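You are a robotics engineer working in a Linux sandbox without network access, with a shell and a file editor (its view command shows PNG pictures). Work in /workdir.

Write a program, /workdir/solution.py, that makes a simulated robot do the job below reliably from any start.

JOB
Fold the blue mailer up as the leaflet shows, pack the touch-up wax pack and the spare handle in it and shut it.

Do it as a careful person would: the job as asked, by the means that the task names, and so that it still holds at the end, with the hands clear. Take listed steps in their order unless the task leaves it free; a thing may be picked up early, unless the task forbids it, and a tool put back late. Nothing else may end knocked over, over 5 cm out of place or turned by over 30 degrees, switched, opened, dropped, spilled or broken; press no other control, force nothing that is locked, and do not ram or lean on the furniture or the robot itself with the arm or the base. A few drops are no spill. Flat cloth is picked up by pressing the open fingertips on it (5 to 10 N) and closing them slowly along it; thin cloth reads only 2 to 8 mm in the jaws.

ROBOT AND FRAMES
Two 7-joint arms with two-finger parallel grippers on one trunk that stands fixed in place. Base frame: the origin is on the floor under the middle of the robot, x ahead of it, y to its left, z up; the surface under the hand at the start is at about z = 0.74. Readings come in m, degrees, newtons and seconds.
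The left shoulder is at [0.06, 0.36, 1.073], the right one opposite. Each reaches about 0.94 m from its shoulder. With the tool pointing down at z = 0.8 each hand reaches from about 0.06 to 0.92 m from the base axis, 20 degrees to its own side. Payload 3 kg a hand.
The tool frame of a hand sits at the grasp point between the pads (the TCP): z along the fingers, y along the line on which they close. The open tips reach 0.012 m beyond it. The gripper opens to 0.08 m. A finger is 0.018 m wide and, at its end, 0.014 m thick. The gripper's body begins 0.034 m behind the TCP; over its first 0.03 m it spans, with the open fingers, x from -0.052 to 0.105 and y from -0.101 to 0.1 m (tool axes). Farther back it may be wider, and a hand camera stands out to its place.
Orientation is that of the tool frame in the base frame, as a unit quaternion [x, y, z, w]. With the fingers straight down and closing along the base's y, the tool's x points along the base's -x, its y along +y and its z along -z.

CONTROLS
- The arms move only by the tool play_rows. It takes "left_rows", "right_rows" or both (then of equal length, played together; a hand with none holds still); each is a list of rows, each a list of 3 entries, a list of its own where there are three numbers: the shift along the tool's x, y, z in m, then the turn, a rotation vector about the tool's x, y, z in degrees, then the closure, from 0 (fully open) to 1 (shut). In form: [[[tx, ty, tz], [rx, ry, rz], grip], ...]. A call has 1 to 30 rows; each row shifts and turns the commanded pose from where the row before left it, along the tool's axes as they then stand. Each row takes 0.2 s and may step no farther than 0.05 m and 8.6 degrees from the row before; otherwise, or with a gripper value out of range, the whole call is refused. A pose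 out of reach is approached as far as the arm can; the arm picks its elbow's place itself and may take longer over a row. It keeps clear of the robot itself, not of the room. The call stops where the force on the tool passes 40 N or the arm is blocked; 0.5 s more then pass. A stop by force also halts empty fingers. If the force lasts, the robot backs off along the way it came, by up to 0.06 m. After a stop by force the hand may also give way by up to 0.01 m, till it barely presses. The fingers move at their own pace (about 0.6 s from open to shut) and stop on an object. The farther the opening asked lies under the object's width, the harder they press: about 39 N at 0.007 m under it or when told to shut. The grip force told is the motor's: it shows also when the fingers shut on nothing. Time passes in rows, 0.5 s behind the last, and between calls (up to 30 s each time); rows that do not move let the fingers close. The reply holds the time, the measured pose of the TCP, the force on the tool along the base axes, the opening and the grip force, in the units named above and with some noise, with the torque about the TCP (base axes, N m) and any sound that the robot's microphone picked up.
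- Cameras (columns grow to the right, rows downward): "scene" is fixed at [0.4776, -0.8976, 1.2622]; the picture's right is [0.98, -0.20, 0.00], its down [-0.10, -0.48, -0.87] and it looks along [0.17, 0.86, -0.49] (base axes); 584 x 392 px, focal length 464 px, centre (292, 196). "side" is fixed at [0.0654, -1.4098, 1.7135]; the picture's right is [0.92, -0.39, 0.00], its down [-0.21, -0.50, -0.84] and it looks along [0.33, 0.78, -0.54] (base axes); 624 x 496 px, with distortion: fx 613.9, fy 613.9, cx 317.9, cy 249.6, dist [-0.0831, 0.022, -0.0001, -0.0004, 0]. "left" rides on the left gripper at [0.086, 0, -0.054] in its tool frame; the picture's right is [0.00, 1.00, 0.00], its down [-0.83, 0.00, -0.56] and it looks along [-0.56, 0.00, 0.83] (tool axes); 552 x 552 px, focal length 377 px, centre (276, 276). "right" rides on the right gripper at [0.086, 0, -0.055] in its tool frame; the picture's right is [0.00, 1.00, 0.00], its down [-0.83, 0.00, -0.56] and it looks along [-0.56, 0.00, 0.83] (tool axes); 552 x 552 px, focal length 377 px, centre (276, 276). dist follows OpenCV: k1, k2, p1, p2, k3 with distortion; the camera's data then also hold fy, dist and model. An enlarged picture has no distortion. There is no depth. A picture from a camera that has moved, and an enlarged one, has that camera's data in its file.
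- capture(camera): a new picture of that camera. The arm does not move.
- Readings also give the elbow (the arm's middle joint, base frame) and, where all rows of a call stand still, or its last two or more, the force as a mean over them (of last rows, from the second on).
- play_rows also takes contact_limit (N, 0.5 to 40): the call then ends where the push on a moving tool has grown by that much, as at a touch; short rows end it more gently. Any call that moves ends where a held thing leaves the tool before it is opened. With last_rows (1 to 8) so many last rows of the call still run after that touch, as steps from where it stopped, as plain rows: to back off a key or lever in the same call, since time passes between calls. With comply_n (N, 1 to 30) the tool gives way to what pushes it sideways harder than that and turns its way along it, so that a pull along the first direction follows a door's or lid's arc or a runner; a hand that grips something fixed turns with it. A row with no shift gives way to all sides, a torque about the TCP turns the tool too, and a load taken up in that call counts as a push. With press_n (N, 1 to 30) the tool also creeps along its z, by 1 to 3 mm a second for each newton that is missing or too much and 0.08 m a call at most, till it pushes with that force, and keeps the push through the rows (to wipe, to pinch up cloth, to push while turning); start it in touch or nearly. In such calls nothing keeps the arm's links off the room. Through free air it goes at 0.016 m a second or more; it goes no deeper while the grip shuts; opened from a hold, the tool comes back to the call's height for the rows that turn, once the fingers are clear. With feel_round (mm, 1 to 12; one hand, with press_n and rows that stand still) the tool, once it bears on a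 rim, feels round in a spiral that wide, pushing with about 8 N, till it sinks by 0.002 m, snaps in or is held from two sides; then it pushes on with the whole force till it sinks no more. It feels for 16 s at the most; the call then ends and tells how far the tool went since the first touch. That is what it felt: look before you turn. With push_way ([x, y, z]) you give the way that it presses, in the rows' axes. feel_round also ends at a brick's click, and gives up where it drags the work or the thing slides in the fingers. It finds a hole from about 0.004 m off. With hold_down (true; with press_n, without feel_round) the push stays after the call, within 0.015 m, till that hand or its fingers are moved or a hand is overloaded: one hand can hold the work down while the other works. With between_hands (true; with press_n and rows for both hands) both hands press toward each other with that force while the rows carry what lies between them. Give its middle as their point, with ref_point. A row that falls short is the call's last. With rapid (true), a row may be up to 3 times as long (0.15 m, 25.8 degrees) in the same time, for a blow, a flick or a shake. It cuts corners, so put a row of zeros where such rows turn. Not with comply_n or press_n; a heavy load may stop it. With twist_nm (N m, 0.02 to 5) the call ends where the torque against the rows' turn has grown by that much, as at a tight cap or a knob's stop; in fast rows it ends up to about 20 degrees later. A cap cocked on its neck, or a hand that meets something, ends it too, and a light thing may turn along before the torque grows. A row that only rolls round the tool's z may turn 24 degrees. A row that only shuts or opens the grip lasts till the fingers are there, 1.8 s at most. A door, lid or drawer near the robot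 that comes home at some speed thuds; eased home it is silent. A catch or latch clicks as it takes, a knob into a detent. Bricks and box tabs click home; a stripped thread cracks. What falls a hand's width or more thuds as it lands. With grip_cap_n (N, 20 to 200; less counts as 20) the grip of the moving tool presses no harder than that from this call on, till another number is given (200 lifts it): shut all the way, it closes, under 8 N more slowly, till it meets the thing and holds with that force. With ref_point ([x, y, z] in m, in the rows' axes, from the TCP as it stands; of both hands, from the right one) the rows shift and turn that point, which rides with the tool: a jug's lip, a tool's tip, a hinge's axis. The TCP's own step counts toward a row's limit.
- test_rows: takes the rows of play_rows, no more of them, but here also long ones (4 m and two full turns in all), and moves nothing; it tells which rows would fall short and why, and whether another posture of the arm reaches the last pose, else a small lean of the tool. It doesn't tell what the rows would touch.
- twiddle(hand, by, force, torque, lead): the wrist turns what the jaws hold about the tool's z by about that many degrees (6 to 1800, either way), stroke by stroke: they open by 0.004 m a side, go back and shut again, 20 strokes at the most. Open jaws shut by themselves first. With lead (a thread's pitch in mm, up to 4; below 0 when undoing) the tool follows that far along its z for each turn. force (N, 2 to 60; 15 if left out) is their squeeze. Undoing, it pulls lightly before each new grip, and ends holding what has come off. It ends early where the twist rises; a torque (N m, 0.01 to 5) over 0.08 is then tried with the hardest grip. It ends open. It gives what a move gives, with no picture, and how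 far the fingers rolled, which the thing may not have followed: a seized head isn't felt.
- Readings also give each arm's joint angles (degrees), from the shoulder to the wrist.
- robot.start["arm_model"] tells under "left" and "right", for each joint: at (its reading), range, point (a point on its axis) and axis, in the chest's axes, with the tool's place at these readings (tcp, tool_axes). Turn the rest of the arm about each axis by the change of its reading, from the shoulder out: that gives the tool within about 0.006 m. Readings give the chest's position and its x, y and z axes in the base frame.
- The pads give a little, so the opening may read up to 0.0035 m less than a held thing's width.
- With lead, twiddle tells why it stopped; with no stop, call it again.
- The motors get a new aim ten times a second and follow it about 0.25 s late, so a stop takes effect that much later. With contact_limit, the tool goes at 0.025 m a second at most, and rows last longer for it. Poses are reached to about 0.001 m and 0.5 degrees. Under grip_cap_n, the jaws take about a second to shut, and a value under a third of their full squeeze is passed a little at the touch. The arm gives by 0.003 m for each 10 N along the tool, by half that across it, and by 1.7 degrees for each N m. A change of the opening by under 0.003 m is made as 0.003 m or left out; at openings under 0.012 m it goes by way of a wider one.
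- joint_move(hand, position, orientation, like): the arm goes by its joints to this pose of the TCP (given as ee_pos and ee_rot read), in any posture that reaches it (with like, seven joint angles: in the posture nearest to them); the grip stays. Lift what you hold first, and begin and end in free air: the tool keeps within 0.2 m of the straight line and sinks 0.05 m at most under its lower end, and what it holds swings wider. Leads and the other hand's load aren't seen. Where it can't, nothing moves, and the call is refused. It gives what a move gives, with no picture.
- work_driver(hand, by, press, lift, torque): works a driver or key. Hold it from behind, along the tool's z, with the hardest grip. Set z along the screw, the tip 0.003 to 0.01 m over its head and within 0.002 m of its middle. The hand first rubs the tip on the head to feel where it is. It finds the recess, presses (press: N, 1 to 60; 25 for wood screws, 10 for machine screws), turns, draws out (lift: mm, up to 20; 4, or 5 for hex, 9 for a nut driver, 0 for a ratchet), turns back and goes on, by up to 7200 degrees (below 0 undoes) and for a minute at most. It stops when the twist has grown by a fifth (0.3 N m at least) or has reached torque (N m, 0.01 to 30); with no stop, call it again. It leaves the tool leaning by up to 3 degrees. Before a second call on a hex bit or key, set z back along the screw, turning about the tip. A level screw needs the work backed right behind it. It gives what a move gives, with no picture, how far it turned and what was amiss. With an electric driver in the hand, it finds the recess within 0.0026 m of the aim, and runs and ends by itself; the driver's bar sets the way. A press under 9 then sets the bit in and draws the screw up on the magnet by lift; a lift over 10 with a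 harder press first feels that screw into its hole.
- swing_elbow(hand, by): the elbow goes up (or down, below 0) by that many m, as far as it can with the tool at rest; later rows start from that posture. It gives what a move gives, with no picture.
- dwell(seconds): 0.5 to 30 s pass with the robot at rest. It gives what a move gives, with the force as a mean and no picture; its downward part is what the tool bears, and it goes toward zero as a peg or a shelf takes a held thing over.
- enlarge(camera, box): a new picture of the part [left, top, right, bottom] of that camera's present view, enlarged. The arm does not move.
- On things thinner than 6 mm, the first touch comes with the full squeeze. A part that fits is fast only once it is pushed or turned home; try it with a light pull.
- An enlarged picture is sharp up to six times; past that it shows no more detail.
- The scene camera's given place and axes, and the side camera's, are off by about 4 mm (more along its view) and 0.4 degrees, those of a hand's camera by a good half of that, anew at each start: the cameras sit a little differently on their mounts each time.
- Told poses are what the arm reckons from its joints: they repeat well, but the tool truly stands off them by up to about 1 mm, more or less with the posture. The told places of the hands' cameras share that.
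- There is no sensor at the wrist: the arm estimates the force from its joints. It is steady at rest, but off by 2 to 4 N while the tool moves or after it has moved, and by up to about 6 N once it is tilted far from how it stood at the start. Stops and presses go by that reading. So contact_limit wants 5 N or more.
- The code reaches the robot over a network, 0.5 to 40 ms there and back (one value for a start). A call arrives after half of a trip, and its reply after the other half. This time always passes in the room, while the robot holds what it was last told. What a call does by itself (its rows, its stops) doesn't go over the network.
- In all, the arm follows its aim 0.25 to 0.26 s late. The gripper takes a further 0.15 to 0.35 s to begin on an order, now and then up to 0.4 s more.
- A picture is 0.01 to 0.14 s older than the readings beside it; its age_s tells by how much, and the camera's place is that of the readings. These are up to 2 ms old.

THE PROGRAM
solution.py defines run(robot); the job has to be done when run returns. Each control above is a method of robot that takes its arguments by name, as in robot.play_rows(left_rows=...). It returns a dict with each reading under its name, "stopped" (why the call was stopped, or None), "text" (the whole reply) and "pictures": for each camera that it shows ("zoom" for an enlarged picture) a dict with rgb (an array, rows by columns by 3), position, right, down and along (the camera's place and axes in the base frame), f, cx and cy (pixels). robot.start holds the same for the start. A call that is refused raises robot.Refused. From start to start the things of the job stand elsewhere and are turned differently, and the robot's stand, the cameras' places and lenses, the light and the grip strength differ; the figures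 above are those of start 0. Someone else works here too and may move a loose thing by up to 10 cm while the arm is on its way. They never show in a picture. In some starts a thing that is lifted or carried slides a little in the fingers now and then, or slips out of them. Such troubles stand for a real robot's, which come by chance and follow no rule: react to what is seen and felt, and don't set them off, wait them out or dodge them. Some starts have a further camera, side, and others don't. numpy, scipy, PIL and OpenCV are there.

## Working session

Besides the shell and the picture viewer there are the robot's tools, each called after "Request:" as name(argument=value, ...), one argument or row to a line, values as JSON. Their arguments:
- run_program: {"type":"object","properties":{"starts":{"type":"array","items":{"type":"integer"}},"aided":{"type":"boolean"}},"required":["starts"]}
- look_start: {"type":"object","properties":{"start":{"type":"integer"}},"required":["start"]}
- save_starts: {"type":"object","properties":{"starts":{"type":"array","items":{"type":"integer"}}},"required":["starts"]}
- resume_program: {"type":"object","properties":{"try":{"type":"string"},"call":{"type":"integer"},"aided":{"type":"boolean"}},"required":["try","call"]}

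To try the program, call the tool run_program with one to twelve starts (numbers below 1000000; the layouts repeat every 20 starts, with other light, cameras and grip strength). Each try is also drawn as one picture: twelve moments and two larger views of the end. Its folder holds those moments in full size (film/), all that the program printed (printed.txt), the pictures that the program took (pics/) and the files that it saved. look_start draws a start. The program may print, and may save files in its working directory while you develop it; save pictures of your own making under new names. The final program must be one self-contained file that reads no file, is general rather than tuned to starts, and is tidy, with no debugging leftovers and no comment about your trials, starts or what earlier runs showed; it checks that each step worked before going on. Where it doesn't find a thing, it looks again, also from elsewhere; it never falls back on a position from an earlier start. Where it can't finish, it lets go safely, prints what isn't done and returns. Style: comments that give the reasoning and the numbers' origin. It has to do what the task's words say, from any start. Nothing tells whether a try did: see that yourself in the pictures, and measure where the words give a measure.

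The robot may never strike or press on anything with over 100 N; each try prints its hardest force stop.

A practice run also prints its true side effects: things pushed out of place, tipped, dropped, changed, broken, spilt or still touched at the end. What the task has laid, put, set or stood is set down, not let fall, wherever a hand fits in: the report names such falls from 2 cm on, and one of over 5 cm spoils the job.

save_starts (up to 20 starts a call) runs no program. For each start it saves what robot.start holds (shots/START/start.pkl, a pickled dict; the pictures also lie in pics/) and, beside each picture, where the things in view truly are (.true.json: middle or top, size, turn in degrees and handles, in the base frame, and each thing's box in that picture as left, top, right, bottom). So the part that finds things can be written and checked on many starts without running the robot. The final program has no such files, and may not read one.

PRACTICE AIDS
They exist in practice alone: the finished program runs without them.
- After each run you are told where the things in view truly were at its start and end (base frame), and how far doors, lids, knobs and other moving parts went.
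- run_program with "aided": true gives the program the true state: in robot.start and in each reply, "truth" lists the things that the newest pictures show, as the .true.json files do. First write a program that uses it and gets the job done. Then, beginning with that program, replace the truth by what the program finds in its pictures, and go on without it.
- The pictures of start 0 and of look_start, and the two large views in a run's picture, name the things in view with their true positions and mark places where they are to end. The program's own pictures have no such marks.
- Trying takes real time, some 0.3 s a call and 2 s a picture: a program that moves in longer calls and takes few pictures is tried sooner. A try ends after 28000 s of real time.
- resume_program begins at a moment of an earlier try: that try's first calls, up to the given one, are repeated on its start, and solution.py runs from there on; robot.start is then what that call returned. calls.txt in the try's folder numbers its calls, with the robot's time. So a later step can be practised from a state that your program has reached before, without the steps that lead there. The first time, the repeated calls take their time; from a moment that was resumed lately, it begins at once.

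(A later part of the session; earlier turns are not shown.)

```bash
cd /workdir && cat src/3_model.py src/4_vision.py
```

```text
# ----------------------------------------------------------------------------------------------------------- the mailer
# The mailer's frame lies under the middle of its base, y toward the lid and x along the front wall. The outlines are
# those of the flat blank, measured in top views. The card is 3 thick and creases about its mid-plane.

Panel = namedtuple('Panel', 'parent crease axis outline')


def mirrored(half):
    return half + [(-x, y) for x, y in half[::-1]]


def arc(x, y, radius, first, last):
    return [(x + radius * cos(a), y + radius * sin(a)) for a in steps(first, last, 23)]


def die_cut():
    """The panels by name, parents first; those that come in pairs are named (name, sign of x)."""
    panels = {
        'base': Panel(None, None, None, mirrored([(93.2, -54), (93.2, 54)])),
        'front': Panel('base', (0, -54), (-1, 0), mirrored(arc(0, -114.5, 10.5, 90, 0) + [(90, -114.5), (90, -54)])),
        'back': Panel('base', (0, 54), (1, 0), mirrored([(90, 54), (90, 115)])),
        'lid': Panel('back', (0, 115), (1, 0), mirrored([(82, 115), (82, 219.5)])),
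        'tuck': Panel('lid', (0, 219.5), (1, 0), mirrored([(77.3, 219.5)] + arc(55.3, 251.8, 22, 0, 90))),
    }
    wing_curve = [(82 + e, 117.5 + 0.016 * e * e) for e in (0, 13, 26, 39, 51.6)]
    for s in (1, -1):
        for name, parent, outline in (
                ('front ear', 'front', [(90, -112), (115, -111), (139.4, -97), (139.4, -61), (135, -57), (90, -57)]),
                ('back ear', 'back', [(90, 57), (135, 57), (139.4, 61), (139.4, 97), (115, 111), (90, 112)]),
                ('wing', 'lid', wing_curve + [(133.6, 194), (82, 212)]),
                ('outer', 'base', [(93.2, -55.3), (154.4, -55.3), (154.4, 55.3), (93.2, 55.3)]),
                ('top', ('outer', s), [(154.4, -50.5), (161.1, -50.5), (161.1, 50.5), (154.4, 50.5)]),
                ('inner', ('top', s), [(161.1, -50.5), (219.3, -48), (219.3, 48), (161.1, 50.5)])):
            panels[name, s] = Panel(parent, (s * outline[0][0], 0), (0, -s), [(s * x, y) for x, y in outline[::s]])
    return panels


PANELS = die_cut()
NAMES = list(PANELS)


def folded(angles):
    """For each panel the (R, t) that takes a point of the flat blank's mid-plane to its place in the mailer's frame.
    The base's own angle is how far it is tipped up about its back crease."""
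    tip = rx(-angles.get('base', 0))
    places = {'base': (tip, vec(0, 54, 1.5) - tip @ vec(0, 54, 0))}
    for name in NAMES[1:]:
        parent, crease, axis, _ = PANELS[name]
        R, t = places[parent]
        turn = (rx if axis[0] else ry)(sum(axis) * angles.get(name, 0))
        places[name] = R @ turn, t + R @ (vec(*crease, 0) - turn @ vec(*crease, 0))
    return places


class Blank:
    """Tables over the flat blank: which panel lies where, and points along every panel's outline."""

    def __init__(self):
        self.labels = np.full((1200, 1200), -1, np.int16)           # two cells to the mm, the origin in the middle
        rows = []
        for i, name in enumerate(NAMES):
            corners = np.array(PANELS[name].outline)
            cv2.fillPoly(self.labels, [np.round((corners * 2 + 600) * 16).astype(np.int32)], i, shift=4)
            for a, b in zip(corners, np.roll(corners, -1, 0)):      # the outlines run anticlockwise
                length = np.hypot(*(b - a))
                n = int(round(length / 5))
                rows += [(i, *(a + (b - a) * (k + 0.5) / n), 0, (b - a)[1] / length, (a - b)[0] / length, 0)
                         for k in range(n)]
        rows = np.array(rows)
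        self.panel, self.point, self.outward = rows[:, 0].astype(int), rows[:, 1:4], rows[:, 4:]
        self.cut = self.label(self.point + self.outward) < 0        # a cut edge, not a crease
        self.area = (self.labels >= 0).sum() / 4

    def label(self, points):
        cells = np.clip(np.round(points[:, :2] * 2 + 600), 0, 1199).astype(int)
        return self.labels[cells[:, 1], cells[:, 0]]

    def covered(self, places, eye, points, in_front):
        """Which of the rays from eye through the points meet a panel (in_front: 3 mm or more before the point)."""
        hit = np.zeros(len(points), bool)
        limit = 1 - 3 / np.linalg.norm(points - eye, axis=1) if in_front else np.inf
        for i, name in enumerate(NAMES):
            R, t = places[name]
            start, rays = (eye - t) @ R, (points - eye) @ R
            part = -start[2] / np.where(rays[:, 2] == 0, 1e-9, rays[:, 2])
            hit |= (part > 0) & (part < limit) & (self.label(start + part[:, None] * rays) == i)
        return hit


BLANK = Blank()


class Mailer:
    """Where the mailer is and how far each crease is folded."""

    def __init__(self, frame, angles):
        self.frame, self.angles = frame, dict(angles)

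    def bent(self, angles):
        return Mailer(self.frame, {**self.angles, **angles})

    def points(self, which, flat):
        """Points given on the flat blank, with the numbers of their panels, in the base frame."""
        places = folded(self.angles)
        R, t = (np.array([places[name][k] for name in NAMES])[which] for k in (0, 1))
        return self.frame.out(np.einsum('nij,nj->ni', R, flat) + t)


# ------------------------------------------------------------------------------------------------------------- pictures

def block(x, y, z):
    return np.array([(a, b, c) for a in x for b in y for c in z], float)


def arm_blocks(reading, h):
    """Convex lumps (base frame) that cover an arm from the fingertips to the elbow, a few mm larger than it."""
    p, R = 1000 * vec(*reading[h + '_ee_pos']), Rotation.from_quat(reading[h + '_ee_rot']).as_matrix()
    g = 500 * reading[h + '_width']
    finger = np.vstack([block((-12, 12), (g - 2, g + 17), (15,)), block((-12, 12), (g - 2, g + 29), (-18, -36))])
    lumps = [finger, finger * (1, -1, 1), block((-32, 32), (-106, 106), (-31, -108)),
             block((-56, -28), (-21, 21), (-40, -86)), block((-65, 65), (-92, 65), (-105, -290)),
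             np.vstack([block((72, 112), (-17, 17), (-44, -86)), block((25,), (-9, 9), (-82, -102))])]
    ends = vec(0, 0, -240) @ R.T + p, 1000 * vec(*reading[h + '_elbow'])
    return [lump @ R.T + p for lump in lumps] + [np.vstack([block(*[(-75, 75)] * 3) + end for end in ends])]


class View:
    """A picture of a hand's camera. error is how far that sits off its told place: mm and mrad in its own axes."""

    def __init__(self, h, reading, error):
        picture = reading['pictures'][h]
        self.hand, self.f = h, picture['f']
        self.centre = vec(picture['cx'], picture['cy']) - 0.5       # in array indices
        self.told = 1000 * vec(*picture['position']), np.array([picture[k] for k in ('right', 'down', 'along')])
        self.set_error(error)
        self.rgb = cv2.GaussianBlur(picture['rgb'].astype(np.float32), (0, 0), 0.8)
        red, blue = self.rgb[..., 0], self.rgb[..., 2]
        self.contrast = blue - red
        # Under any of the casts the card reads 0.2 or more, and wood, floor and robot 0.05 or less.
        ratio = self.contrast / (blue + red + 12)
        self.blue = (ratio > 0.125).astype(np.float32)
        # A cut edge between two blue faces is only 2 or 3 pixels wide, and blur leaves no more of it than a dip.
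        self.dipless = self.blue * (ratio > 0.72 * cv2.morphologyEx(ratio, cv2.MORPH_CLOSE, np.ones((7, 7), np.uint8)))
        self.open = np.zeros(red.shape, np.uint8)                   # 1 where the robot doesn't hide the scene
        self.open[4:-4, 4:-4] = 1
        for lump in arm_blocks(reading, h)[:2] + arm_blocks(reading, OTHER[h]):
            lump = (lump - self.eye) @ self.axes.T
            if lump[:, 2].max() > 20:
                pixels = self.f * lump[:, :2] / np.maximum(lump[:, 2:], 20) + self.centre
                cv2.fillConvexPoly(self.open, cv2.convexHull(pixels.astype(np.int32)), 0)

    def set_error(self, error):
        eye, axes = self.told
        self.eye, self.axes = eye + error[:3] @ axes, Rotation.from_rotvec(error[3:] / 1000).as_matrix() @ axes

    def project(self, points):
        d = (points - self.eye) @ self.axes.T
        return self.f * d[..., :2] / np.maximum(d[..., 2:], 1) + self.centre

    def ray(self, pixels):
        d = (pixels - self.centre) / self.f
        return d @ self.axes[:2] + self.axes[2]

    def shows(self, pixels):
        return sample(self.open, pixels, cv2.INTER_NEAREST) > 0


def sample(image, pixels, how=cv2.INTER_LINEAR):
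    """The image's values at a list or a table of pixels; 0 outside it."""
    if pixels.size == 0:
        return np.zeros(pixels.shape[:-1] + image.shape[2:], image.dtype)
    table = pixels.reshape(len(pixels), -1, 2).astype(np.float32)
    return cv2.remap(image, table, None, how).reshape(pixels.shape[:-1] + image.shape[2:])


# --------------------------------------------------------------------------------------------------- fitting the mailer

Edges = namedtuple('Edges', 'panel flat pixel normal outline')


def visible_edges(mailer, view):
    """The outline points at which this view should show blue ending: against the background (outline is true),
    or against the brown cut edge of the card itself. normal is the picture's direction away from the blue."""
    places = folded(mailer.angles)
    eye = (view.eye - mailer.frame.c) @ mailer.frame.R
    seen_from = np.array([(eye - places[name][1]) @ places[name][0] for name in NAMES])[BLANK.panel]
    face = np.sign(seen_from[:, 2:]) * vec(0, 0, 1.5)
    flat, along = BLANK.point + face, np.cross(vec(0, 0, 1), BLANK.outward)
    here, ahead, inside, behind = np.split(mailer.points(
        np.tile(BLANK.panel, 4), np.vstack([flat, flat + along, flat - 2 * BLANK.outward, flat - 2 * face])), 4)
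    pixel = view.project(here)
    normal = (view.project(ahead) - pixel) @ np.array([[0, 1], [-1, 0]])
    normal /= np.linalg.norm(normal, axis=1, keepdims=True) + 1e-9
    normal *= np.sign(((pixel - view.project(inside)) * normal).sum(1, keepdims=True))
    brown = BLANK.cut & (((view.project(behind) - pixel) * normal).sum(1) > 2)
    hidden = BLANK.covered(places, eye, (inside - mailer.frame.c) @ mailer.frame.R, True)
    outline = ~BLANK.covered(places, eye, eye + view.ray(pixel + 4 * normal) @ mailer.frame.R, False)
    use = ~hidden & (outline | brown) & view.shows(pixel)
    return Edges(BLANK.panel[use], flat[use], pixel[use], normal[use], outline[use])


def edge_offsets(view, edges, span):
    """How many pixels along its normal each point lies from the nearest end of blue; nan if none is within span."""
    ticks = np.arange(-span - 3, span + 4)
    pixels = edges.pixel[:, None] + ticks[:, None] * edges.normal[:, None]
    blue = np.where(edges.outline[:, None], sample(view.blue, pixels), sample(view.dipless, pixels)) > 0.5
    contrast = sample(view.contrast, pixels)
    ends = blue[:, 2:-3] & ~blue[:, 3:-2] & view.shows(pixels)[:, 5:]
    k = np.where(ends, abs(ticks[2:-3] + 0.5), np.inf).argmin(1)
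    # To a fraction of a pixel: blur mixes the colours linearly, so the blue shares across the edge sum to its place.
    across = np.take_along_axis(contrast, k[:, None] + np.arange(6), 1)
    low = across[:, 3:].min(1, keepdims=True)
    share = np.clip((across[:, 1:5] - low) / np.maximum(across[:, :1] - low, 1), 0, 1)
    return np.where(ends.any(1), ticks[k] + 0.5 + np.minimum.accumulate(share, 1).sum(1), np.nan)


def matches(mailer, views, tolerance=2.0):
    """For all visible edge points: whether they are outline, how well (0 to 1) the pictures bear them out, and their
    weight. Points that crowd together in a picture, as on a panel seen edge-on, share one vote."""
    parts = []
    for view in views:
        edges = visible_edges(mailer, view)
        offsets = np.nan_to_num(edge_offsets(view, edges, int(2.5 * tolerance)), nan=99)
        crowd = np.exp(-0.5 * (cdist(edges.pixel, edges.pixel) / 2.5) ** 2).sum(1)
        parts.append((edges.outline, np.exp(-0.5 * (offsets / tolerance) ** 2), 1 / crowd))
    return [np.concatenate(column) for column in zip(*parts)]


def agreement(mailer, views):
    """The share of the model's outline that the pictures show."""
    outline, match, weight = matches(mailer, views)
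    return (match * weight)[outline].sum() / max(weight[outline].sum(), 25)


def refine(mailer, views, spread, errors=None, spans=(20, 12, 8, 5, 4, 3, 3)):
    """Robust Gauss-Newton on the edge points for the frame and for the creases in spread (name: how far it may be off).
    With errors (hand: camera error) the cameras are calibrated along; the mounts are good to some 2.3 mm and 4 mrad."""
    creases, hands = list(spread), list(errors or ())
    first = np.concatenate([mailer.frame.c[:2], [mailer.frame.yaw], [mailer.angles.get(n, 0) for n in creases]]
                           + [np.zeros(6) for _ in hands])
    sigma = np.concatenate([[40, 40, 15], [spread[n] for n in creases]] + [[2.3, 2.3, 4.5, 4, 4, 4] for _ in hands])
    x, cameras = first.copy(), 3 + len(creases)

    def apply(x):
        for view in views if hands else ():
            view.set_error(x[cameras + 6 * hands.index(view.hand):][:6])
        return Mailer(Frame(*x[:3]), {**mailer.angles, **dict(zip(creases, x[3:]))})

    for span in spans:
        edges = [visible_edges(apply(x), view) for view in views]
        offsets = np.concatenate([edge_offsets(view, e, span) for view, e in zip(views, edges)])

        def moved(x):
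            model = apply(x)
            return np.concatenate([((view.project(model.points(e.panel, e.flat)) - e.pixel) * e.normal).sum(1)
                                   for view, e in zip(views, edges)])

        J = np.array([moved(x + 0.1 * unit) / 0.1 for unit in np.eye(len(x))]).T
        # Neighbouring points err together, so each counts as if it were good to 2 pixels only.
        weight = np.nan_to_num(0.25 / (1 + (3 * offsets / span) ** 2) ** 2)
        x += np.linalg.solve(J.T @ (weight[:, None] * J) + np.diag(sigma ** -2.0),
                             J.T @ (weight * np.nan_to_num(offsets)) + (first - x) / sigma ** 2)
    for i, h in enumerate(hands):
        errors[h] = x[cameras + 6 * i:][:6]
    return apply(x)


def best_angle(mailer, views, name, angles, expected):
    """Try one crease at each of the angles: an edge point that is borne out counts for it, one that is not against it.
    Where the pictures say little, as of a hidden panel, the expected angle wins."""
    def score(angle):
        _, match, weight = matches(mailer.bent({name: angle}), views, 2.5)
        return (match - 0.35) @ weight - abs(angle - expected) / 45

    return mailer.bent({name: max(angles, key=score)})


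def best_place(mailer, views, shifts, turns):
    """Coarse search over shifts in x and y and over turns: blue must lie just inside the outline and not outside."""
    grid = np.array([(x, y, 0) for x in shifts for y in shifts])
    scores = np.zeros((len(turns), len(grid)))
    margin = max(4, 0.7 * (shifts[1] - shifts[0]))
    for view in views:
        image = cv2.GaussianBlur((2 * view.blue - 1) * view.open, (0, 0), 2)
        for i, turn in enumerate(turns):
            model = Mailer(Frame(*mailer.frame.c[:2], mailer.frame.yaw + turn), mailer.angles)
            edges = Edges(*(column[::2] for column in visible_edges(model, view)))
            edges = Edges(*(column[edges.outline] for column in edges))
            points = model.points(edges.panel, edges.flat)
            out = edges.normal @ view.axes[:2] * margin
            for sign in (1, -1):
                scores[i] += sign * sample(image, view.project(grid[:, None] + points - sign * out)).sum(1)
    i, k = np.unravel_index(scores.argmax(), scores.shape)
    return Mailer(Frame(*(mailer.frame.c + grid[k])[:2], mailer.frame.yaw + turns[i]), mailer.angles)
```

```bash
cd /workdir && cat src/5_table.py src/6_poses.py
```

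```text
# ------------------------------------------------------------------------------------------------------ table and items

CELL = 3.0                                                          # side of a cell of the maps of the table
MAP = np.stack(np.meshgrid(np.arange(330, 1050, CELL), np.arange(-750, 750, CELL), indexing='ij'), -1)


def cells(points):
    """(column, row) in the maps of points on the table."""
    return (np.asarray(points)[..., 1::-1] - MAP[0, 0, ::-1]) / CELL


def top_view(views, images, z):
    """The mean of one image for each view, laid on the level z over the table; nan where no view shows the cell."""
    points = np.dstack([MAP, np.full(MAP.shape[:2], TABLE + z)])
    shown = [view.shows(view.project(points)) for view in views]
    total = sum(sample(image, view.project(points)) * s for view, image, s in zip(views, images, shown))
    return np.where(sum(shown) > 0, total / np.maximum(sum(shown), 1), np.nan).astype(np.float32)


def warm(view):
    """1 on wood and the handle. They are a good deal redder than blue, unlike paper and card; the floor can be so too
    under a warm cast, but it is only a third as bright."""
    red, blue = view.rgb[..., 0], view.rgb[..., 2]
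    reddish = red - blue > 0.135 * (red + blue + 12)
    return (reddish & (red > 0.5 * np.percentile(red * reddish, 95))).astype(np.float32)


def tints(view):
    """How much redder (log of red over green), greyer (blue over red) and brighter each pixel is than the wood near it.
    The first two are the same in light and shadow, and the comparison takes out the camera's cast."""
    log = np.log(view.rgb + 8)
    ratios = np.dstack([log[..., 0] - log[..., 1], log[..., 2] - log[..., 0], log[..., 1]])
    near = np.median(ratios[warm(view) > 0], axis=0)
    for _ in range(2):              # over 201 pixels, twice the width of the wax pack from close by
        wood = warm(view) * view.open * (abs(ratios - near) < (0.07, 0.13, 1)).all(2)
        total, share = cv2.blur(ratios * wood[..., None], (201, 201)), cv2.blur(wood, (201, 201))[..., None]
        near = (total + 0.02 * near) / (share + 0.02)
    return np.moveaxis(ratios - near, 2, 0)


def find_blank(views):
    """The flat blank, or None. The largest blue patch gives a first place, the search over all turns the rest."""
    blue = (top_view(views, [view.blue for view in views], 3) > 0.5).astype(np.uint8)
    _, _, stats, middles = cv2.connectedComponentsWithStats(blue)
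    areas = stats[1:, cv2.CC_STAT_AREA] * CELL ** 2
    if areas.max(initial=0) < BLANK.area / 3:
        return None
    column, row = middles[1 + areas.argmax()]
    guess = Mailer(Frame(*MAP[int(row), int(column)], 0), {})
    return refine(best_place(guess, views, steps(-105, 105, 15), steps(0, 354, 6)), views, {})


def find_table(views):
    """x of the table's near edge, which runs across the robot's front, and the map of the bare or card-covered top."""
    wood = top_view(views, [warm(view) for view in views], 0)
    # Across the edge the floor turns into wood in every column at once; the legs and the card spoil only some columns.
    band = wood[:, abs(MAP[0, :, 1]) < 450]
    rise = np.nan_to_num(band[4:] - band[:-4]).mean(1)
    rows = np.flatnonzero(MAP[2:-2, 0, 0] < 700)
    k = rows[rise[rows].argmax()]
    if rise[k] < 0.25:
        raise Trouble("the table's edge is not in view")
    near = slice(max(k - 4, 0), k + 5)
    edge = np.average(MAP[2:-2, 0, 0][near], weights=np.maximum(rise[near], 0) ** 2)
    card = top_view(views, [view.blue for view in views], 3)
    return edge, (wood + card > 0.6) & (MAP[..., 0] > edge)


def strap(line, thickness):
    """A bent strip as four-cornered pieces."""
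    line = np.array(line, float)
    along = np.diff(line, axis=0)
    side = along[:, ::-1] * (-1, 1) / np.linalg.norm(along, axis=1, keepdims=True) * thickness / 2
    return [np.array([a - s, b - s, b + s, a + s]) for a, b, s in zip(line, line[1:], side)]


def laid(pieces, height):
    """Solids, each as its four lower and then its four upper corners."""
    return np.array([[(x, y, z) for z in (0, height) for x, y in piece] for piece in pieces])


WAX, HANDLE = 'wax pack', 'handle'
BOW = strap(mirrored([(62.5, 14.3), (41.5, 14.3), (34, 1), (25, -6.7), (13, -12.2), (4, -14.2)]), 4.5)

# The ways in which an item can lie, x along its length: as it is found, and as it may land after a slip.
# The jaws close on `width` at y = grip. A fit counts from `overlap` on, which for a thin thing is less.
# way is the fingertips' (y, z) in the box. The fingers' flare lets the wax pack down no farther back than 10, so the
# handle is let down in front of it and pushes it back; that leaves 20 mm free along the front wall for the tuck flap.
Lie = namedtuple('Lie', 'item solids grip width overlap way')
LIES = [Lie(WAX, laid(strap([(-45, 0), (45, 0)], 36), 18), 0, 36, 0.8, [(10, 28)]),
        Lie(WAX, laid(strap([(-45, 0), (45, 0)], 18), 36), 0, 18, 0.8, [(12, 33)]),
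        Lie(HANDLE, laid(BOW, 18), -14.2, 4.5, 0.62, [(-15, 25), (-8, 25), (2, 26.5)]),
        Lie(HANDLE, np.array([[(x, y, 16.5 - down) for x, down in piece for y in (-9, 9)] for piece in BOW]),
            0, 18, 0.62, [(-24, 40), (-2, 40), (-2, 30)])]
Place = namedtuple('Place', 'lie frame')


def hang(lie):
    """How far the item hangs below the fingertips. They take its top 8 mm only, as they can't get far down the box."""
    return lie.solids[..., 2].max() - 8


def item_image(item, view, mailer):
    """From -1 to 1: how much each pixel has the item's colour. The wax pack is white and navy, the handle copper."""
    red, grey, bright = tints(view)
    image = np.clip((red - 0.075) / 0.05 if item == HANDLE else (grey - 0.15) / 0.08, -1, 1).astype(np.float32)
    if item == HANDLE:              # where its top mirrors the light, that is nearly white, with copper close by
        beside = cv2.dilate((cv2.blur(image, (3, 3)) > 0.5).astype(np.uint8), np.ones((21, 21), np.uint8)) > 0
        image[beside] = np.maximum(image, np.clip((bright - 0.25) / 0.08, -1, 1))[beside]
    card = np.zeros(image.shape, np.uint8)
    for i, name in enumerate(NAMES):
        outline = np.pad(PANELS[name].outline, ((0, 0), (0, 1)))
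        cv2.fillPoly(card, [view.project(mailer.points([i] * len(outline), outline)).astype(np.int32)], 1)
    # The card is greyer than wood as well, and so is the blur along its edge.
    image[cv2.dilate(card * (view.blue > 0), np.ones((7, 7), np.uint8)) > 0] = -0.3
    return image * view.open


def silhouette(solids, frame, view, corner, shape):
    """What this view would show of the solids, in a window of the picture that starts at corner."""
    image = np.zeros((2 * shape[0], 2 * shape[1]), np.uint8)
    for pixels in (view.project(frame.out(solids)) - corner) * 2 + 0.5:
        cv2.fillConvexPoly(image, cv2.convexHull(np.round(pixels * 8).astype(np.int32)), 255, shift=3)
    return cv2.resize(image, shape[::-1], interpolation=cv2.INTER_AREA) / 255


def fit_item(lie, guess, views, images):
    """Shift and turn the item till it covers its colour. Returns its frame and the overlap (0 to 1) of the two.
    Only its top has to show that colour: in the shade its sides take on the wood's."""
    windows = []
    for view, image in zip(views, images):
        pixels = view.project(guess.out(block((-85, 85), (-45, 45), (0, 36))))
        (left, top), (right, bottom) = np.clip([pixels.min(0), pixels.max(0)], 0, image.shape[::-1]).astype(int)
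        if view.shows(view.project(guess.out([(0, 0, 9)])))[0]:
            windows.append((view, vec(left, top), image[top:bottom, left:right]))
    if not windows:
        return guess, 0

    def drawn(x):
        return [(silhouette(lie.solids, Frame(*x), view, corner, part.shape),
                 silhouette(lie.solids[:, 4:], Frame(*x), view, corner, part.shape), part)
                for view, corner, part in windows]

    def misfit(x):
        return -sum((np.where(part > 0, whole, 0.9 * top + 0.1 * whole) * part).sum() for whole, top, part in drawn(x))

    x = vec(*guess.c[:2], guess.yaw)
    x = minimize(misfit, x, method='Nelder-Mead',
                 options={'initial_simplex': x + np.vstack([np.zeros(3), 4 * np.eye(3)]), 'xatol': 0.2, 'fatol': 5}).x
    both = either = 0
    for whole, top, part in drawn(x):
        around = cv2.dilate(whole, np.ones((13, 13), np.uint8)) > 0.5
        both += ((whole > 0.5) & (part > 0)).sum()
        either += (((top > 0.5) & (part < 0)) | (around & (part > 0))).sum()
    return Frame(*x), both / max(either, 1)


def slide_footprint(lie, colour, area):
    """The frame in the part `area` of the map at which the item's footprint holds the most of its colour, and a ring
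    around that the least."""
    found = []
    for yaw in range(0, 360 if lie.grip else 180, 10):
        foot = np.zeros((61, 61), np.uint8)
        for corners in lie.solids @ rz(yaw)[1::-1].T / CELL + 30:
            cv2.fillConvexPoly(foot, cv2.convexHull(np.round(corners * 8).astype(np.int32)), 1, shift=3)
        ring = cv2.dilate(foot, np.ones((11, 11), np.uint8)) - cv2.dilate(foot, np.ones((5, 5), np.uint8))
        score = np.where(area, cv2.filter2D(colour, -1, foot / foot.sum() - ring / ring.sum()), -9)
        found.append((score.max(), yaw, MAP.reshape(-1, 2)[score.argmax()]))
    _, yaw, spot = max(found, key=lambda f: f[0])
    return Frame(*spot, yaw)


def find_item(item, views, mailer, area):
    """The item's Place in the part `area` of the map, or None."""
    images = [item_image(item, view, mailer) for view in views]
    best, margin = None, 0
    for lie in (lie for lie in LIES if lie.item == item):
        colour = np.nan_to_num(top_view(views, images, 0.6 * lie.solids[:, 4:, 2].mean()), nan=-0.5)
        frame, overlap = fit_item(lie, slide_footprint(lie, colour, area), views, images)
        if overlap - lie.overlap > margin:
            best, margin = Place(lie, frame), overlap - lie.overlap
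    return best


def in_box(item, view, M):
    """Whether a view from above shows the item in the open box, where nothing else is paler or redder than the card.
    The wax pack's white label is a patch of 62 x 36, the handle a strip of 140 x 4.5 at least and redder than wood."""
    cell = block(range(-80, 81), range(-48, 49), (21,)).reshape(161, 97, 3)
    red, _, blue = np.moveaxis(sample(view.rgb, view.project(M.out(cell))), 2, 0)
    wood = np.median(view.rgb[warm(view) > 0], axis=0)
    pale = red > np.maximum(0.7 * blue, 0.15 * wood[0])
    copper = pale & (red * wood[2] > 0.9 * blue * wood[0])
    if item == HANDLE:
        return copper.sum() > 120
    return (cv2.blur((pale & ~copper).astype(np.float32), (13, 13)) > 0.75).sum() > 200


# ----------------------------------------------------------------------------------------------------------- hand poses
# M is the mailer's frame and s the sign of x on the side that a hand works from. Once the box faces the robot,
# s = 1 is the right hand's side. Hands lean sideways wherever they can: a lean toward the shoulder straightens the
# wrist. Radii, leans and openings are laid out on the panel outlines above and on the hand's size (fingertips 18 x 14,
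# body 204 wide from 46 above them, camera 105 out), so that only a fingertip meets the card, and far from the crease.

HAND_AT = {1: 'right', -1: 'left'}


def outward(s):
    return 90 - 90 * s


def lookout(h, target, az, slant, distance):
    """The open hand with its camera at the bearing az from the target (mirrored for the right hand), looking down at it
    slant degrees off the vertical. The target is 27 degrees off the tool's z: mid-picture, clear of the fingers."""
    az *= SIDE[h]
    R = hand(az, slant - 27, az)
    eye = target + distance * vec(sin(slant) * cos(az), sin(slant) * sin(az), cos(slant))
    return Pose(eye - R @ vec(86, 0, -54), R, 80)


def touch(at, normal, R, half_width=14):
    """The TCP that puts the leading corner of the shut fingertips on the point `at` of a face with that normal."""
    lead = np.clip(-6 * normal @ R, -1, 1)
    return at + 1.5 * normal - R @ vec(9 * lead[0], half_width * lead[1], 12)


def in_frame(M, axes, origin, tcp, R, g):
    return M.pose(origin + axes @ tcp, axes @ R, g, (0, 0, 0))


# The cage: two shut hands stand in opposite inside corners of the flat blank, which then follows them exactly.
CAGES = [((-s * 139.4, -55.3), back) for s in (1, -1) for back in ((s * 139.4, 55.3), (s * 77.3, 219.5))]


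def cage_pose(M, corner, az, gap, z):
    half = vec(9, 14) if az % 180 == 0 else vec(14, 9)
    return M.pose((*(corner + np.sign(corner) * (half + gap)), z), hand(az), 0)


def plan_cage(start, goal):
    """Corners for the two hands and the farthest frame on the way to goal that they can take the blank to, or None.
    The hands must stay in reach, and within 52 degrees of side by side, or the arms get in each other's way."""
    for part in (1, 0.75, 0.5, 0.35, 0.2):
        options = []
        for left, right in CAGES + [pair[::-1] for pair in CAGES]:
            strain = 0
            for k in (0, 0.5, 1):
                l, r = start.toward(goal, part * k).out([(*left, 0), (*right, 0)])
                strain = max(strain, abs(wrap(bearing(l - r) - 90)) / 52,
                             (reach('left', l) - 600) / 160, (reach('right', r) - 600) / 160)
            options.append((strain, left, right))
        strain, left, right = min(options)
        if strain < 1:
            return {'left': left, 'right': right}, start.toward(goal, part)
    return None


def ramp(M, sy, x, angle, radius, lean):
    """Shut fingertips on the outer face of the front (sy = -1) or back wall at that angle, radius from its crease."""
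    R, normal = hand(-90 * sy, lean, 90 * sy), vec(0, sy * sin(angle), -cos(angle))
    at = vec(x, sy * (54 + radius * cos(angle)), 1.5 + radius * sin(angle)) + 1.5 * normal
    return M.pose(at, R, 0, (9 * np.clip(-8 * normal @ R[:, 0], -1, 1), 0, 12))


def wall_frame(sy, angle):
    """Axes and origin of the front or back wall; when it stands upright, the axes are the mailer's own."""
    return rx(sy * (angle - 90)), vec(0, sy * 54, 1.5)


def clamp_pose(mailer, x, lean, g=None, y=0, z=47):
    """The jaws astride the front wall, in line with it, so that shutting them doesn't tip the box."""
    out = outward(np.sign(x))
    R, t = folded(mailer.angles)['front']
    return in_frame(mailer.frame, R @ rx(90), R @ vec(0, -54, 0) + t, vec(x, y, z), hand(out, lean, out), g)


def clamp_lane(mailer, x, lean, z):
    """The open hand on its way to or from the clamp. Over an upright wall its body reaches to 6 from the back wall and
    would land on the edge of a lid that leans forward, so it keeps as far to the front as the open jaws allow."""
    upright = np.interp(mailer.angles['front'], (70, 85), (0, 1))
    return clamp_pose(mailer, x, lean, 40 + 40 * upright, -28 * upright, z)


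def front_ear_pose(M, s, wall, angle, z=41):
    """Upright fingers on the outer face of a front ear; the card bears on their flare, which is 16 wide there."""
    R = hand(-90, 6, outward(s))
    at = vec(s * 90, 0, z) + np.interp(angle, (0, 90), (22, 27)) * vec(s * cos(angle), sin(angle), 0)
    return in_frame(M, *wall_frame(-1, wall), touch(at, vec(s * sin(angle), -cos(angle), 0), R, 16), R, 0)


def back_ear_pose(M, s, wall, angle):
    """The rear finger of a part-open hand sweeps a back ear from the side, under the wing. With the jaws open
    the camera stays in front of the wing; they shut as the ear goes round, to fit between it and the front ear."""
    def by_angle(angles, values):
        return np.interp(angle, angles, values)

    out = outward(s)
    axes, origin = wall_frame(1, wall + by_angle((-10, 20, 70, 110), (0, 5, 5, 0)))
    g = by_angle((-40, 0, 70, 110), (78, 36, 36, 0))
    R = rx(4) @ hand(out + 180, by_angle((70, 120), (62, 58)), out)
    at = (vec(s * 90, 0, by_angle((60, 120), (44, 31))) + 1.5 * vec(s * sin(angle), cos(angle), 0)
          + by_angle((50, 110), (38, 27)) * vec(s * cos(angle), -sin(angle), 0))
    corner = vec(9, np.sign(R[1, 1]) * (g / 2 + by_angle((80, 100), (0, 14))), 12)
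    return in_frame(M, axes, origin, at - R @ corner, R, g)


def side_face(s, outer, rolled, along):
    """A point on the outer face of a side strip, `along` the inner wall, and the normal there.
    outer is the outer wall's angle and rolled that of the two creases of the wall's top together."""
    def way(a):
        return vec(s * cos(a), 0, sin(a))

    normal = way(outer + rolled - 90)
    return (vec(s * 93.2, 0, 1.5) + 61.2 * way(outer) + 6.7 * way(outer + rolled / 2) + along * way(outer + rolled)
            + 1.5 * normal), normal


def side_ramp(M, s, outer, along, lean):
    R = hand(outward(s) + 180, lean, outward(s))
    at, normal = side_face(s, outer, 0, along)
    return M.pose(at + vec(0, -8, 0), R, 0, (9 * np.clip(-8 * normal @ R[:, 0], -1, 1), 0, 12))


def side_roll(M, s, total, g=None, along=None):
    """The inner fingertip on the inner wall when that has turned by total: first the whole strip stands up, then the
    wall rolls over and down while the other fingertip backs the outer wall. Toward the end the hand leans inward, which
    lifts the inner fingertip: it then pushes the wall sideways instead of jamming the tabs on the floor."""
    lean = np.interp(total, (90, 180, 240), (40, 28, -12))
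    at, normal = side_face(s, min(total, 90), max(total - 90, 0),
                           along or np.interp(total, (30, 90, 180, 246), (48, 42, 38, 42)))
    across = vec(-s * cos(lean), 0, sin(lean))
    if g is None:
        backing = (95.2 + 20 * max(0, -sin(lean)) - s * at[0]) / cos(lean)
        g = np.interp(total, (40, 90, 150), (0, 44, 52)) if total < 180 else backing
    at = at - across * (g / 2 + 7 - 7 * np.clip(5 * normal @ across, -1, 1))
    return M.pose(at + vec(0, -4, 0), hand(-90, lean, outward(s)), g)


def pinch_pose(M, s, g, lean, z):
    """The jaws round both walls of a side, which are 9.7 thick together."""
    across = vec(-s * cos(lean), 0, sin(lean))
    return M.pose(vec(s * (95.2 - 20 * sin(lean)), -4, z) + across * max(g, 9.7) / 2, hand(-90, lean, outward(s)), g)


def lid_frame(back, lid):
    """Axes (x, outward, along the lid) and the origin on the lid's crease."""
    axes, origin = wall_frame(1, back)
    return axes @ rx(lid), origin + axes @ vec(0, 0, 61)


def wing_pose(M, s, back, lid, angle):
    """Shut fingers from the side on a wing's outer face. The push tilts back wall and lid forward by some 3 degrees."""
    def by_angle(angles, values):
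        return np.interp(angle, angles, values)

    R = rz(-s * by_angle((0, 60, 150), (5, 15, 8))) @ hand(outward(s) + 180, 68, outward(s))
    at = (vec(s * 82, 0, by_angle((60, 110), (40, 50)))
          + by_angle((60, 120), (33, 31)) * vec(s * cos(angle), -sin(angle), 0))
    frame = lid_frame(back + by_angle((0, 20, 70, 110), (0, 3, 3, -1)), lid + by_angle((0, 20, 70, 110), (1, 3, 3, -1)))
    return in_frame(M, *frame, touch(at, vec(s * sin(angle), cos(angle), 0), R), R, 0)


def tuck_pose(M, s, back, lid, height=42, g=None):
    """The jaws astride the tuck flap, which stands upright whatever the lid's angle."""
    axes, origin = lid_frame(back, lid)
    crease = origin + axes @ vec(s * 35, 0, 104.5)
    return M.pose(crease + vec(0, 0, height), hand(outward(s), 25, outward(s)), g, (0, 0, 0))


def wall_top_pose(M, s, z):
    """Both fingertips end-on on the outer edge of a side wall's top, leaning out so that lid and wing pass the hand."""
    return M.pose((s * 94.7, 4, z), hand(outward(s), 39, outward(s)), 66, (-3, 0, 12))


def on_lid(lid, short, off=1.5):
    """(y, z) of the point `short` before the lid's far crease and `off` outside its mid-plane, the box being square."""
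    return vec(55, 62.5) + (104.5 - short) * vec(-sin(lid), cos(lid)) + off * vec(cos(lid), sin(lid))


def lid_push_pose(M, s, lid, off=0):
    """Shut fingers from the side on the lid's outer face. A push on the tuck flap would only fold that."""
    R = hand(outward(s) + 180, 62, outward(s))
    return M.pose(touch(vec(s * 64, *on_lid(lid, 22, off)), vec(0, cos(lid), sin(lid)), R), R, 0, (0, 0, 0))


def astride_pose(M, s, rear, lean, g):
    """The rear fingertip's inner corner at rear = (y, z), the wrist leaning toward the front."""
    return M.pose((-s * 10, *(rear - g / 2 * vec(cos(lean), sin(lean)))), hand(outward(s), lean, -90), g)


def vee_pose(M, s, lid, tuck, short, along):
    """One fingertip on the lid and one on the tuck flap. Both creases spring against them, so both angles are set."""
    rear, a = on_lid(lid, short), lid + tuck
    across = rear - (on_lid(lid, 0, 0) + along * vec(-sin(a), cos(a)) + 1.5 * vec(cos(a), sin(a)))
    return astride_pose(M, s, rear, bearing(across), np.hypot(*across))


def grasp_pose(h, at, choices, g, most=30):
    """The jaws, g apart, round the point `at` with the camera at one of these azimuths: upright, or leaning as little
    as the reach asks, and rather along the thing than across it, which would tilt the pads. None if it is out of reach.
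    The hand leans by `most` at the most, and by 30 toward its camera, which then comes down to 15 over the table."""
    options = []
    for az in choices:
        turn = (SIDE[h] * az + 75) % 360 - 75
        for along in range(-most, 31, 5):
            for across in (-10, -5, 0, 5, 10):
                R = rz(az) @ ry(along) @ rx(across) @ hand(0)
                # An outstretched arm can't help the last joint out by swinging its elbow, so that has less range.
                if -45 - min(along, 0) / 2 < turn < 245 and reach(h, at - 190 * R[:, 2]) < 780:
                    options.append((abs(along) + 3 * abs(across) + abs(turn - 120) / 40, len(options), R))
    if not options:
        return None
    R = min(options)[2]
    lowest = at[2] - abs(R[2, :2]) @ (9, g / 2 + 14)            # a corner of a fingertip; it must stay off the table
    return Pose(at + vec(0, 0, max(0, TABLE + 1.5 - lowest)) - R @ vec(*TIP), R, g)


def middle_grasp(h, place, choices=(0, 180)):
    """The pose for lifting an item, or None. choices are the camera's azimuths in the item's frame."""
    lie, frame = place
    return grasp_pose(h, frame.out((0, lie.grip, hang(lie))), np.add(choices, frame.yaw), lie.width + 20)


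def box_grasp(h, place):
    """For the box the hand must be upright, so that the item hangs level, and the bow of a lying handle must point away
    from the robot once the camera is on the arm's side."""
    pose = middle_grasp(h, place, (90 - 90 * SIDE[h],) if place.lie.grip else (0, 180))
    return pose if pose and pose.R[2, 2] < -0.999 else None


def end_grasp(h, place):
    """The pose that reaches farthest, or None: a pinch of the item's near end, leaning by up to 45 degrees. If need be
    the hand stands askew, and then farther from the end, so that both pads meet the item and turn it as they shut."""
    lie, frame = place
    corners = lie.solids.reshape(-1, 3)
    x, y, _ = corners[corners[:, 0] > corners[:, 0].max() - 1].mean(0)
    for askew in (0, 15, 30, 45):
        ends = frame.out([(s * (x - 7 - lie.width * sin(askew) / cos(askew)), y, hang(lie)) for s in (1, -1)])
        pose = grasp_pose(h, min(ends, key=lambda p: reach(h, p)),
                          frame.yaw + vec(askew, -askew, 180 + askew, 180 - askew), lie.width + 44, 45)
        if pose:
            return pose
    return None
```

```bash
cd /workdir && sed -n 1,330p src/7_job.py
```

```text
# -------------------------------------------------------------------------------------------------------------- the job

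class Job:
    def __init__(self, robot):
        self.robot, self.arms = robot, Arms(robot)
        self.errors = {h: np.zeros(6) for h in SIDE}    # of the hand cameras
        self.mailer = self.edge = self.top = None
        self.places = {}                                # item: its Place on the table, None while that isn't known
        self.holder = None                              # the hand that holds the mailer
        self.clamped = None                             # (x, lean) of its hold, if that is on the front wall
        self.unsure = ()                                # creases that have been worked since the last look
        self.taken = None                               # the Place of the item last picked up, and the grasp
        self.near = -1                                  # sign of x on the blank's side toward the robot
        self.latched = set()                            # signs of the sides whose tabs are in their slots

    def locked(self, name):
        """Once a side wall's tabs are in, its three creases and the two ears inside it no longer move."""
        return name[0] in ('outer', 'top', 'inner', 'front ear', 'back ear') and name[1] in self.latched

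    # ---------------------------------------------------------------------------------------------------------- looking

    def travel(self, h, pose):
        """Up to a height that clears the upright lid (225) and over to a pose, through free air."""
        arms = self.arms
        height = max(pose.p[2], TABLE + 265)
        if arms.error(h, pose)[0] < 40 and pose.p[2] == height:
            return arms.approach(h, pose)
        arms.lift_elbow(h)
        arms.approach(h, arms.raised(h, 265), pose._replace(p=vec(*pose.p[:2], height)), pose)

    def shoot(self, h):
        self.arms.wait(0.5)         # a picture is up to 0.14 s older than its readings, so let the arm come to rest
        reply = self.arms.note(self.robot.capture(camera=h))
        return View(h, {**self.arms.reading, **reply}, self.errors[h])

    def views_from(self, poses):
        for h, pose in poses.items():
            if max(self.arms.error(h, pose)) > 8:
                self.travel(h, pose)
                self.arms.unwind(h)
        return [self.shoot(h) for h in poses]

    def lookouts(self, az=105, slant=42):
        flat = self.mailer.angles.get('back', 0) < 45
        target = self.mailer.frame.out((0, 50, 0) if flat else (0, 20, 50))
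        return {h: lookout(h, target, az, slant, 500 if flat else 400) for h in SIDE if h != self.holder}

    def track(self, views, creases, search):
        """Fit the mailer from where it last was; the creases named may stand at any angle."""
        fits = []
        # While the back wall is only just begun, the lid can outweigh the rest: it lies down and tips the base up.
        back = self.mailer.angles.get('back', 0)
        for tip in (0, back) if 5 < back < 50 else (0,):
            mailer = self.mailer.bent({'base': tip})
            if search:
                mailer = best_place(mailer, views, steps(-130, 130, 13), steps(-42, 42, 6))
            spread = {name: 4 for name, angle in mailer.angles.items() if angle and not self.locked(name)}
            mailer = refine(mailer, views, {**spread, **dict.fromkeys(creases, 15)}, spans=(20, 12, 8, 5))
            for name in creases:
                mailer = best_angle(mailer, views, name, steps(-90, 93, 3) if name == 'lid' else steps(-30, 126, 3),
                                    self.mailer.angles.get(name, 0))
            fits.append(refine(mailer, views, {**spread, **dict.fromkeys(creases, 4)}, spans=(8, 5, 4, 3)))
        return max(fits, key=lambda mailer: agreement(mailer, views))

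    def look(self, *creases, thorough=False):
        """Measure the mailer with the hands that are free; if it isn't where it was, search wider and from elsewhere.
        thorough: from all three bearings together."""
        views = []
        for az, slant in ((105, 42), (140, 35), (80, 30)):
            views = (views if thorough else []) + self.views_from(self.lookouts(az, slant))
            for search in (False, True) if az == 80 or not thorough else ():
                mailer = self.track(views, (*self.unsure, *creases), search)
                if agreement(mailer, views) > 0.62:
                    self.mailer, self.unsure = mailer, ()
                    return mailer.frame
        raise Trouble('the mailer does not look as it should')

    def confirm(self, h):
        """With h about to take hold, the other hand looks again: someone may have moved the mailer meanwhile."""
        self.holder, planned = h, self.mailer.frame
        if self.look().gap(planned) > 8:
            raise Trouble('the mailer has been moved')
        return self.mailer.frame

    def table_views(self, x):
        """Each half of the table from 450 above, the cameras at x, which is about over its near edge."""
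        return self.views_from({h: lookout(h, vec(x + 120, SIDE[h] * 340, TABLE), 180, 15, 466) for h in SIDE})

    def survey(self):
        """Find the blank, calibrate the cameras on it from bearings 120 degrees apart, and map the table."""
        for x in (500, 580):
            views = self.table_views(x)
            views += self.views_from({h: lookout(h, vec(x + 130, 0, TABLE), 105, 42, 560) for h in SIDE})
            self.mailer = find_blank(views)
            if self.mailer:
                break
        else:
            raise Trouble('the blank is not to be seen')
        # Aimed halfway between the blank and the middle of the arms' reach, both cameras can get there.
        target = (self.mailer.frame.out((0, 50, 0)) + vec(600, 0, TABLE)) / 2
        views += self.views_from({h: lookout(h, target, 60, 42, 420) for h in SIDE})
        self.mailer = refine(self.mailer, views, {}, self.errors, (12, 8, 5, 4, 3, 3))
        if min(agreement(self.mailer, [view]) for view in views[2:]) < 0.7:
            raise Trouble('the pictures of the blank do not agree')
        self.edge, self.top = find_table(views)
        self.near = -1 if abs(self.mailer.frame.yaw) < 90 else 1
        self.spot_items(views, (WAX, HANDLE))

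    def spot_items(self, views, items):
        area = (MAP[..., 0] > self.edge) & (cv2.blur(self.top.astype(np.float32), (41, 41)) > 0.4)
        for item in items:
            self.places[item] = find_item(item, views, self.mailer, area)

    def locate(self, item):
        """Where an item lies: where it was last seen, or else looked for over the whole table, from two places."""
        for x in (500, 580):
            if self.places[item] is None:
                self.spot_items(self.table_views(x) + self.views_from(self.lookouts()), [item])
        if self.places[item] is None:
            raise Trouble(f'the {item} is not to be seen')
        return self.places[item]

    # ----------------------------------------------------------------------------------------------------- trying again

    def back_out(self, h):
        """Jaws open, then back along the fingers and up, or by the first other way that is free."""
        arms = self.arms
        _, R, g = arms.aim[h]
        if arms.width(h) > g + 1.5:
            arms.grip(h, arms.width(h) + 14, grip_cap_n=200)
        arms.lift_elbow(h)
        for way in (-R[:, 2], vec(0, 0, 1), vec(0, SIDE[h], 0.3)):
            with suppress(Trouble):
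                arms.move(h, Pose(arms.aim[h].p + 70 * way, R, None), step=8)
                return arms.approach(h, arms.raised(h, 265))

    def let_go(self):
        """Put back what is being carried and get the hands out of whatever they are in, the holder last."""
        arms = self.arms
        if arms.carrying:
            with suppress(Trouble):
                self.put_back(arms.carrying)
        for h in sorted(SIDE, key=lambda h: h == self.holder):
            if arms.aim[h].p[2] < TABLE + 260 and h != arms.carrying:
                self.back_out(h)
        self.holder = self.clamped = None

    def attempt(self, what, step, *args):
        """Each step looks, works, looks again and raises Trouble if it hasn't got there; it then gets another go."""
        for _ in range(5):
            try:
                return step(*args)
            except (Trouble, self.robot.Refused) as trouble:
                print(f'{what}: {trouble}')
                with suppress(Trouble, self.robot.Refused):
                    self.let_go()
        raise Trouble(what)

    def expect(self, angles):
        """Note how creases should stand after the work that follows; the next look measures them, whatever happens."""
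        self.mailer, self.unsure = self.mailer.bent(angles), tuple(angles)

    def check(self, name, least):
        self.look()
        if self.mailer.angles[name] < least:
            self.look(name, thorough=True)
        if self.mailer.angles[name] < least:
            raise Trouble(f'it stands at {self.mailer.angles[name]:.0f} degrees only')

    # -------------------------------------------------------------------------------------------------------- the items

    def straddle(self, item, grasp_of):
        """Bring the open jaws round an item, in the pose grasp_of(hand, place); returns the hand."""
        arms = self.arms
        lie, frame = self.locate(item)
        h = nearer_hand(frame.c)
        self.places[item] = None
        gap = np.inf
        for _ in range(5):
            grasp = grasp_of(h, Place(lie, frame))
            if grasp is None:
                raise Trouble(f'the {item} is out of reach')
            hover = grasp._replace(p=grasp.p - 70 * grasp.R[:, 2], g=80)
            self.travel(h, hover) if arms.error(h, hover)[0] > 60 else arms.approach(h, hover)
            if gap < 4:             # two looks in a row agree
                break
            seen = find_item(item, [self.shoot(h)], self.mailer, np.linalg.norm(MAP - frame.c[:2], axis=2) < 140)
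            if seen is None:
                raise Trouble(f'the {item} is not where it was')
            if not seen.lie.grip and abs(wrap(seen.frame.yaw - frame.yaw)) > 90:       # its two ends look alike
                seen = Place(seen.lie, Frame(*seen.frame.c[:2], seen.frame.yaw + 180))
            gap = seen.frame.gap(frame) if seen.lie is lie else np.inf
            lie, frame = seen
        else:
            raise Trouble(f'the {item} does not lie still')
        arms.move(h, grasp._replace(p=grasp.p - 25 * grasp.R[:, 2]), step=12)
        arms.feel(h, grasp)
        self.taken = lie, frame, grasp._replace(g=None)
        return h

    def pick(self, item, grasp_of):
        """Take an item from the table; returns the hand."""
        h = self.straddle(item, grasp_of)
        if not self.arms.nip(h, self.taken[0].width, grip_cap_n=25):       # the wax pack is a light carton
            raise Trouble(f'the jaws missed the {item}')
        self.arms.carrying = h
        return h

    def carry_item(self, h, *poses, **options):
        arms, lie = self.arms, self.taken[0]
        try:
            arms.move(h, *poses, **options)
        except Trouble:
            arms.wait(1)            # jaws that have lost their load need this long to shut
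            raise
        finally:
            if arms.width(h) < lie.width / 2:
                arms.carrying = None
        if not arms.carrying:
            raise Trouble(f'the {lie.item} slipped out')

    def put_down(self, h, *poses):
        """Take the item the last of its way by feel, and let go of it wherever that ends."""
        arms = self.arms
        with suppress(Trouble):
            arms.feel(h, *poses)
        arms.carrying = None
        arms.grip(h, self.taken[0].width + 8, grip_cap_n=200)
        p, R, _ = arms.aim[h]
        arms.move(h, Pose(p - 45 * R[:, 2], R, None), step=10)

    def put_back(self, h):
        lie, frame, grasp = self.taken
        over_box = np.linalg.norm((self.arms.aim[h].p - self.mailer.frame.c)[:2]) < 250
        now = self.arms.raised(h, 150 if over_box else hang(lie) + 35)
        self.carry_item(h, now, grasp._replace(p=vec(*grasp.p[:2], now.p[2])),
                        grasp._replace(p=grasp.p + vec(0, 0, 20)), step=15)
        self.put_down(h, grasp)
        self.places[lie.item] = Place(lie, frame)

    def clearance(self):
        """Map of how far each cell is from the room that the work needs: the strip in which the box is folded, with
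        the low sweep of the leaning hands beside it, and the way of the flat blank to the table's edge."""
        x, y = MAP[..., 0] - self.edge, abs(MAP[..., 1])
        free = ~((y < 375) | ((x < 90) & (y < 470))).astype(bool)
        if not any(self.mailer.angles.values()):
            for part in steps(0, 1, 0.05):
                points = cells(self.mailer.frame.toward(self.station('edge'), part).out(BLANK.point))
                column, row = np.clip(points, 0, np.array(free.shape[::-1]) - 1).astype(int).T
                free[row, column] = False
        return cv2.distanceTransform(free.astype(np.uint8), cv2.DIST_L2, 3) * CELL

    def draw_nearer(self, item):
        """Slide an item that is too far out to lift 80 nearer; farther in, the wrist could not keep up the lean."""
        arms = self.arms
        h = self.straddle(item, end_grasp)
        arms.grip(h, 0, grip_cap_n=25)
        p, R, _ = arms.aim[h]
        p = p + vec(*(shoulder(h) - p[:2]), 0) * 80 / reach(h, p)
        arms.move(h, Pose(p, R, None), step=8)
        arms.grip(h, self.taken[0].width + 44, grip_cap_n=200)
        arms.move(h, arms.raised(h, 100), step=20)

    def handy(self, item, grasp_of):
        """Whether an item can be taken in that way."""
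        place = self.locate(item)
        return grasp_of(nearer_hand(place.frame.c), place) is not None

    def park(self, item):
        """Set an item aside, lengthwise to the robot, unless it is both handy for packing and out of the way."""
        for _ in range(2):
            if not self.handy(item, middle_grasp):
                self.draw_nearer(item)
        (lie, frame), clearance = self.locate(item), self.clearance()
        if self.handy(item, box_grasp) and sample(clearance, cells(frame.out(lie.solids))).min() > 12:
            return
        h, bare = nearer_hand(frame.c), self.top.copy()
        for other, place in self.places.items():
            if place is not None and other != item:
                bare &= np.linalg.norm(MAP - place.frame.c[:2], axis=2) > 100
        bare |= (np.linalg.norm(MAP - frame.c[:2], axis=2) < 70) & (MAP[..., 0] > self.edge + 30)
        fits = cv2.erode((bare & (clearance > 15)).astype(np.uint8), np.ones((51, 15), np.uint8)) > 0
        fits &= (np.linalg.norm(MAP - shoulder(h), axis=2) < 730) & (MAP[..., 1] * SIDE[h] > 0)
        if not fits.any():
            raise Trouble(f'there is no room to set the {item} aside')
        # Nearest to where it lies, but rather inward than out toward the table's end.
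        cost = np.linalg.norm(MAP - frame.c[:2], axis=2) + 2 * abs(MAP[..., 1])
        spot = MAP.reshape(-1, 2)[np.where(fits, cost, np.inf).argmin()]
        h = self.pick(item, middle_grasp)
        lie, frame, (p, R, _) = self.taken
        turn = wrap(2 * -frame.yaw) / 2
        if not -45 < SIDE[h] * (attitude(h, R)[0] + turn) < 245:
            turn -= 180 * np.sign(turn)
        goal = Frame(*spot, frame.yaw + turn)
        down = Pose(goal.c + rz(turn) @ (p - frame.c) + vec(0, 0, 1), rz(turn) @ R, None)
        # It travels 25 mm up: clear of the card and of the other item, and no harm is done if it slips.
        above = down._replace(p=down.p + vec(0, 0, 25))
        self.carry_item(h, Pose(p + vec(0, 0, 25), R, None), above, step=15)
        self.put_down(h, down)
        self.places[item] = Place(lie, goal)

    # ------------------------------------------------------------------------------------------------ moving the mailer

    def station(self, name):
        """The three places of work. 'edge': the blank's long sides run along the table's edge, so that one end of the
        front wall and a corner of the tuck flap overhang it. 'inland': the near side strip is on the table far enough
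        to be pressed on. 'square': the front wall faces the robot, and each hand has one side."""
        s = self.near
        if name == 'square':
            return Frame(np.clip(self.edge + 150, 600, 640), 0, -90)
        if name == 'edge':
            return Frame(self.edge + 35, s * 60, 90 + s * 87)
        # Inland the far strip's end gets as far as the leaflet may stand, so take a place where it lies on bare table.
        end = block(-s * steps(180, 231, CELL), steps(-57, 57, CELL), (0,))
        return max((Frame(self.edge + 203, s * y, 90 + s * 80) for y in (100, 70, 40, 10, -20)),
                   key=lambda M: round(sample(self.top.astype(np.float32), cells(M.out(end))).mean(), 2))

    def slide_blank(self, goal):
        """One stretch of the flat blank's way."""
        arms, M = self.arms, self.mailer.frame
        plan = plan_cage(M, goal)
        if plan is None:
            return self.drag_blank(goal)
        corners, goal = plan
        middle = M.toward(goal, 0.5).yaw
        az = {h: min((0, 90, 180, 270), key=lambda a: abs(wrap(middle + a - SIDE[h] * 120))) for h in SIDE}

        def poses(frame, gap, z):
            return {h: cage_pose(frame, corners[h], az[h], gap, z) for h in SIDE}
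```

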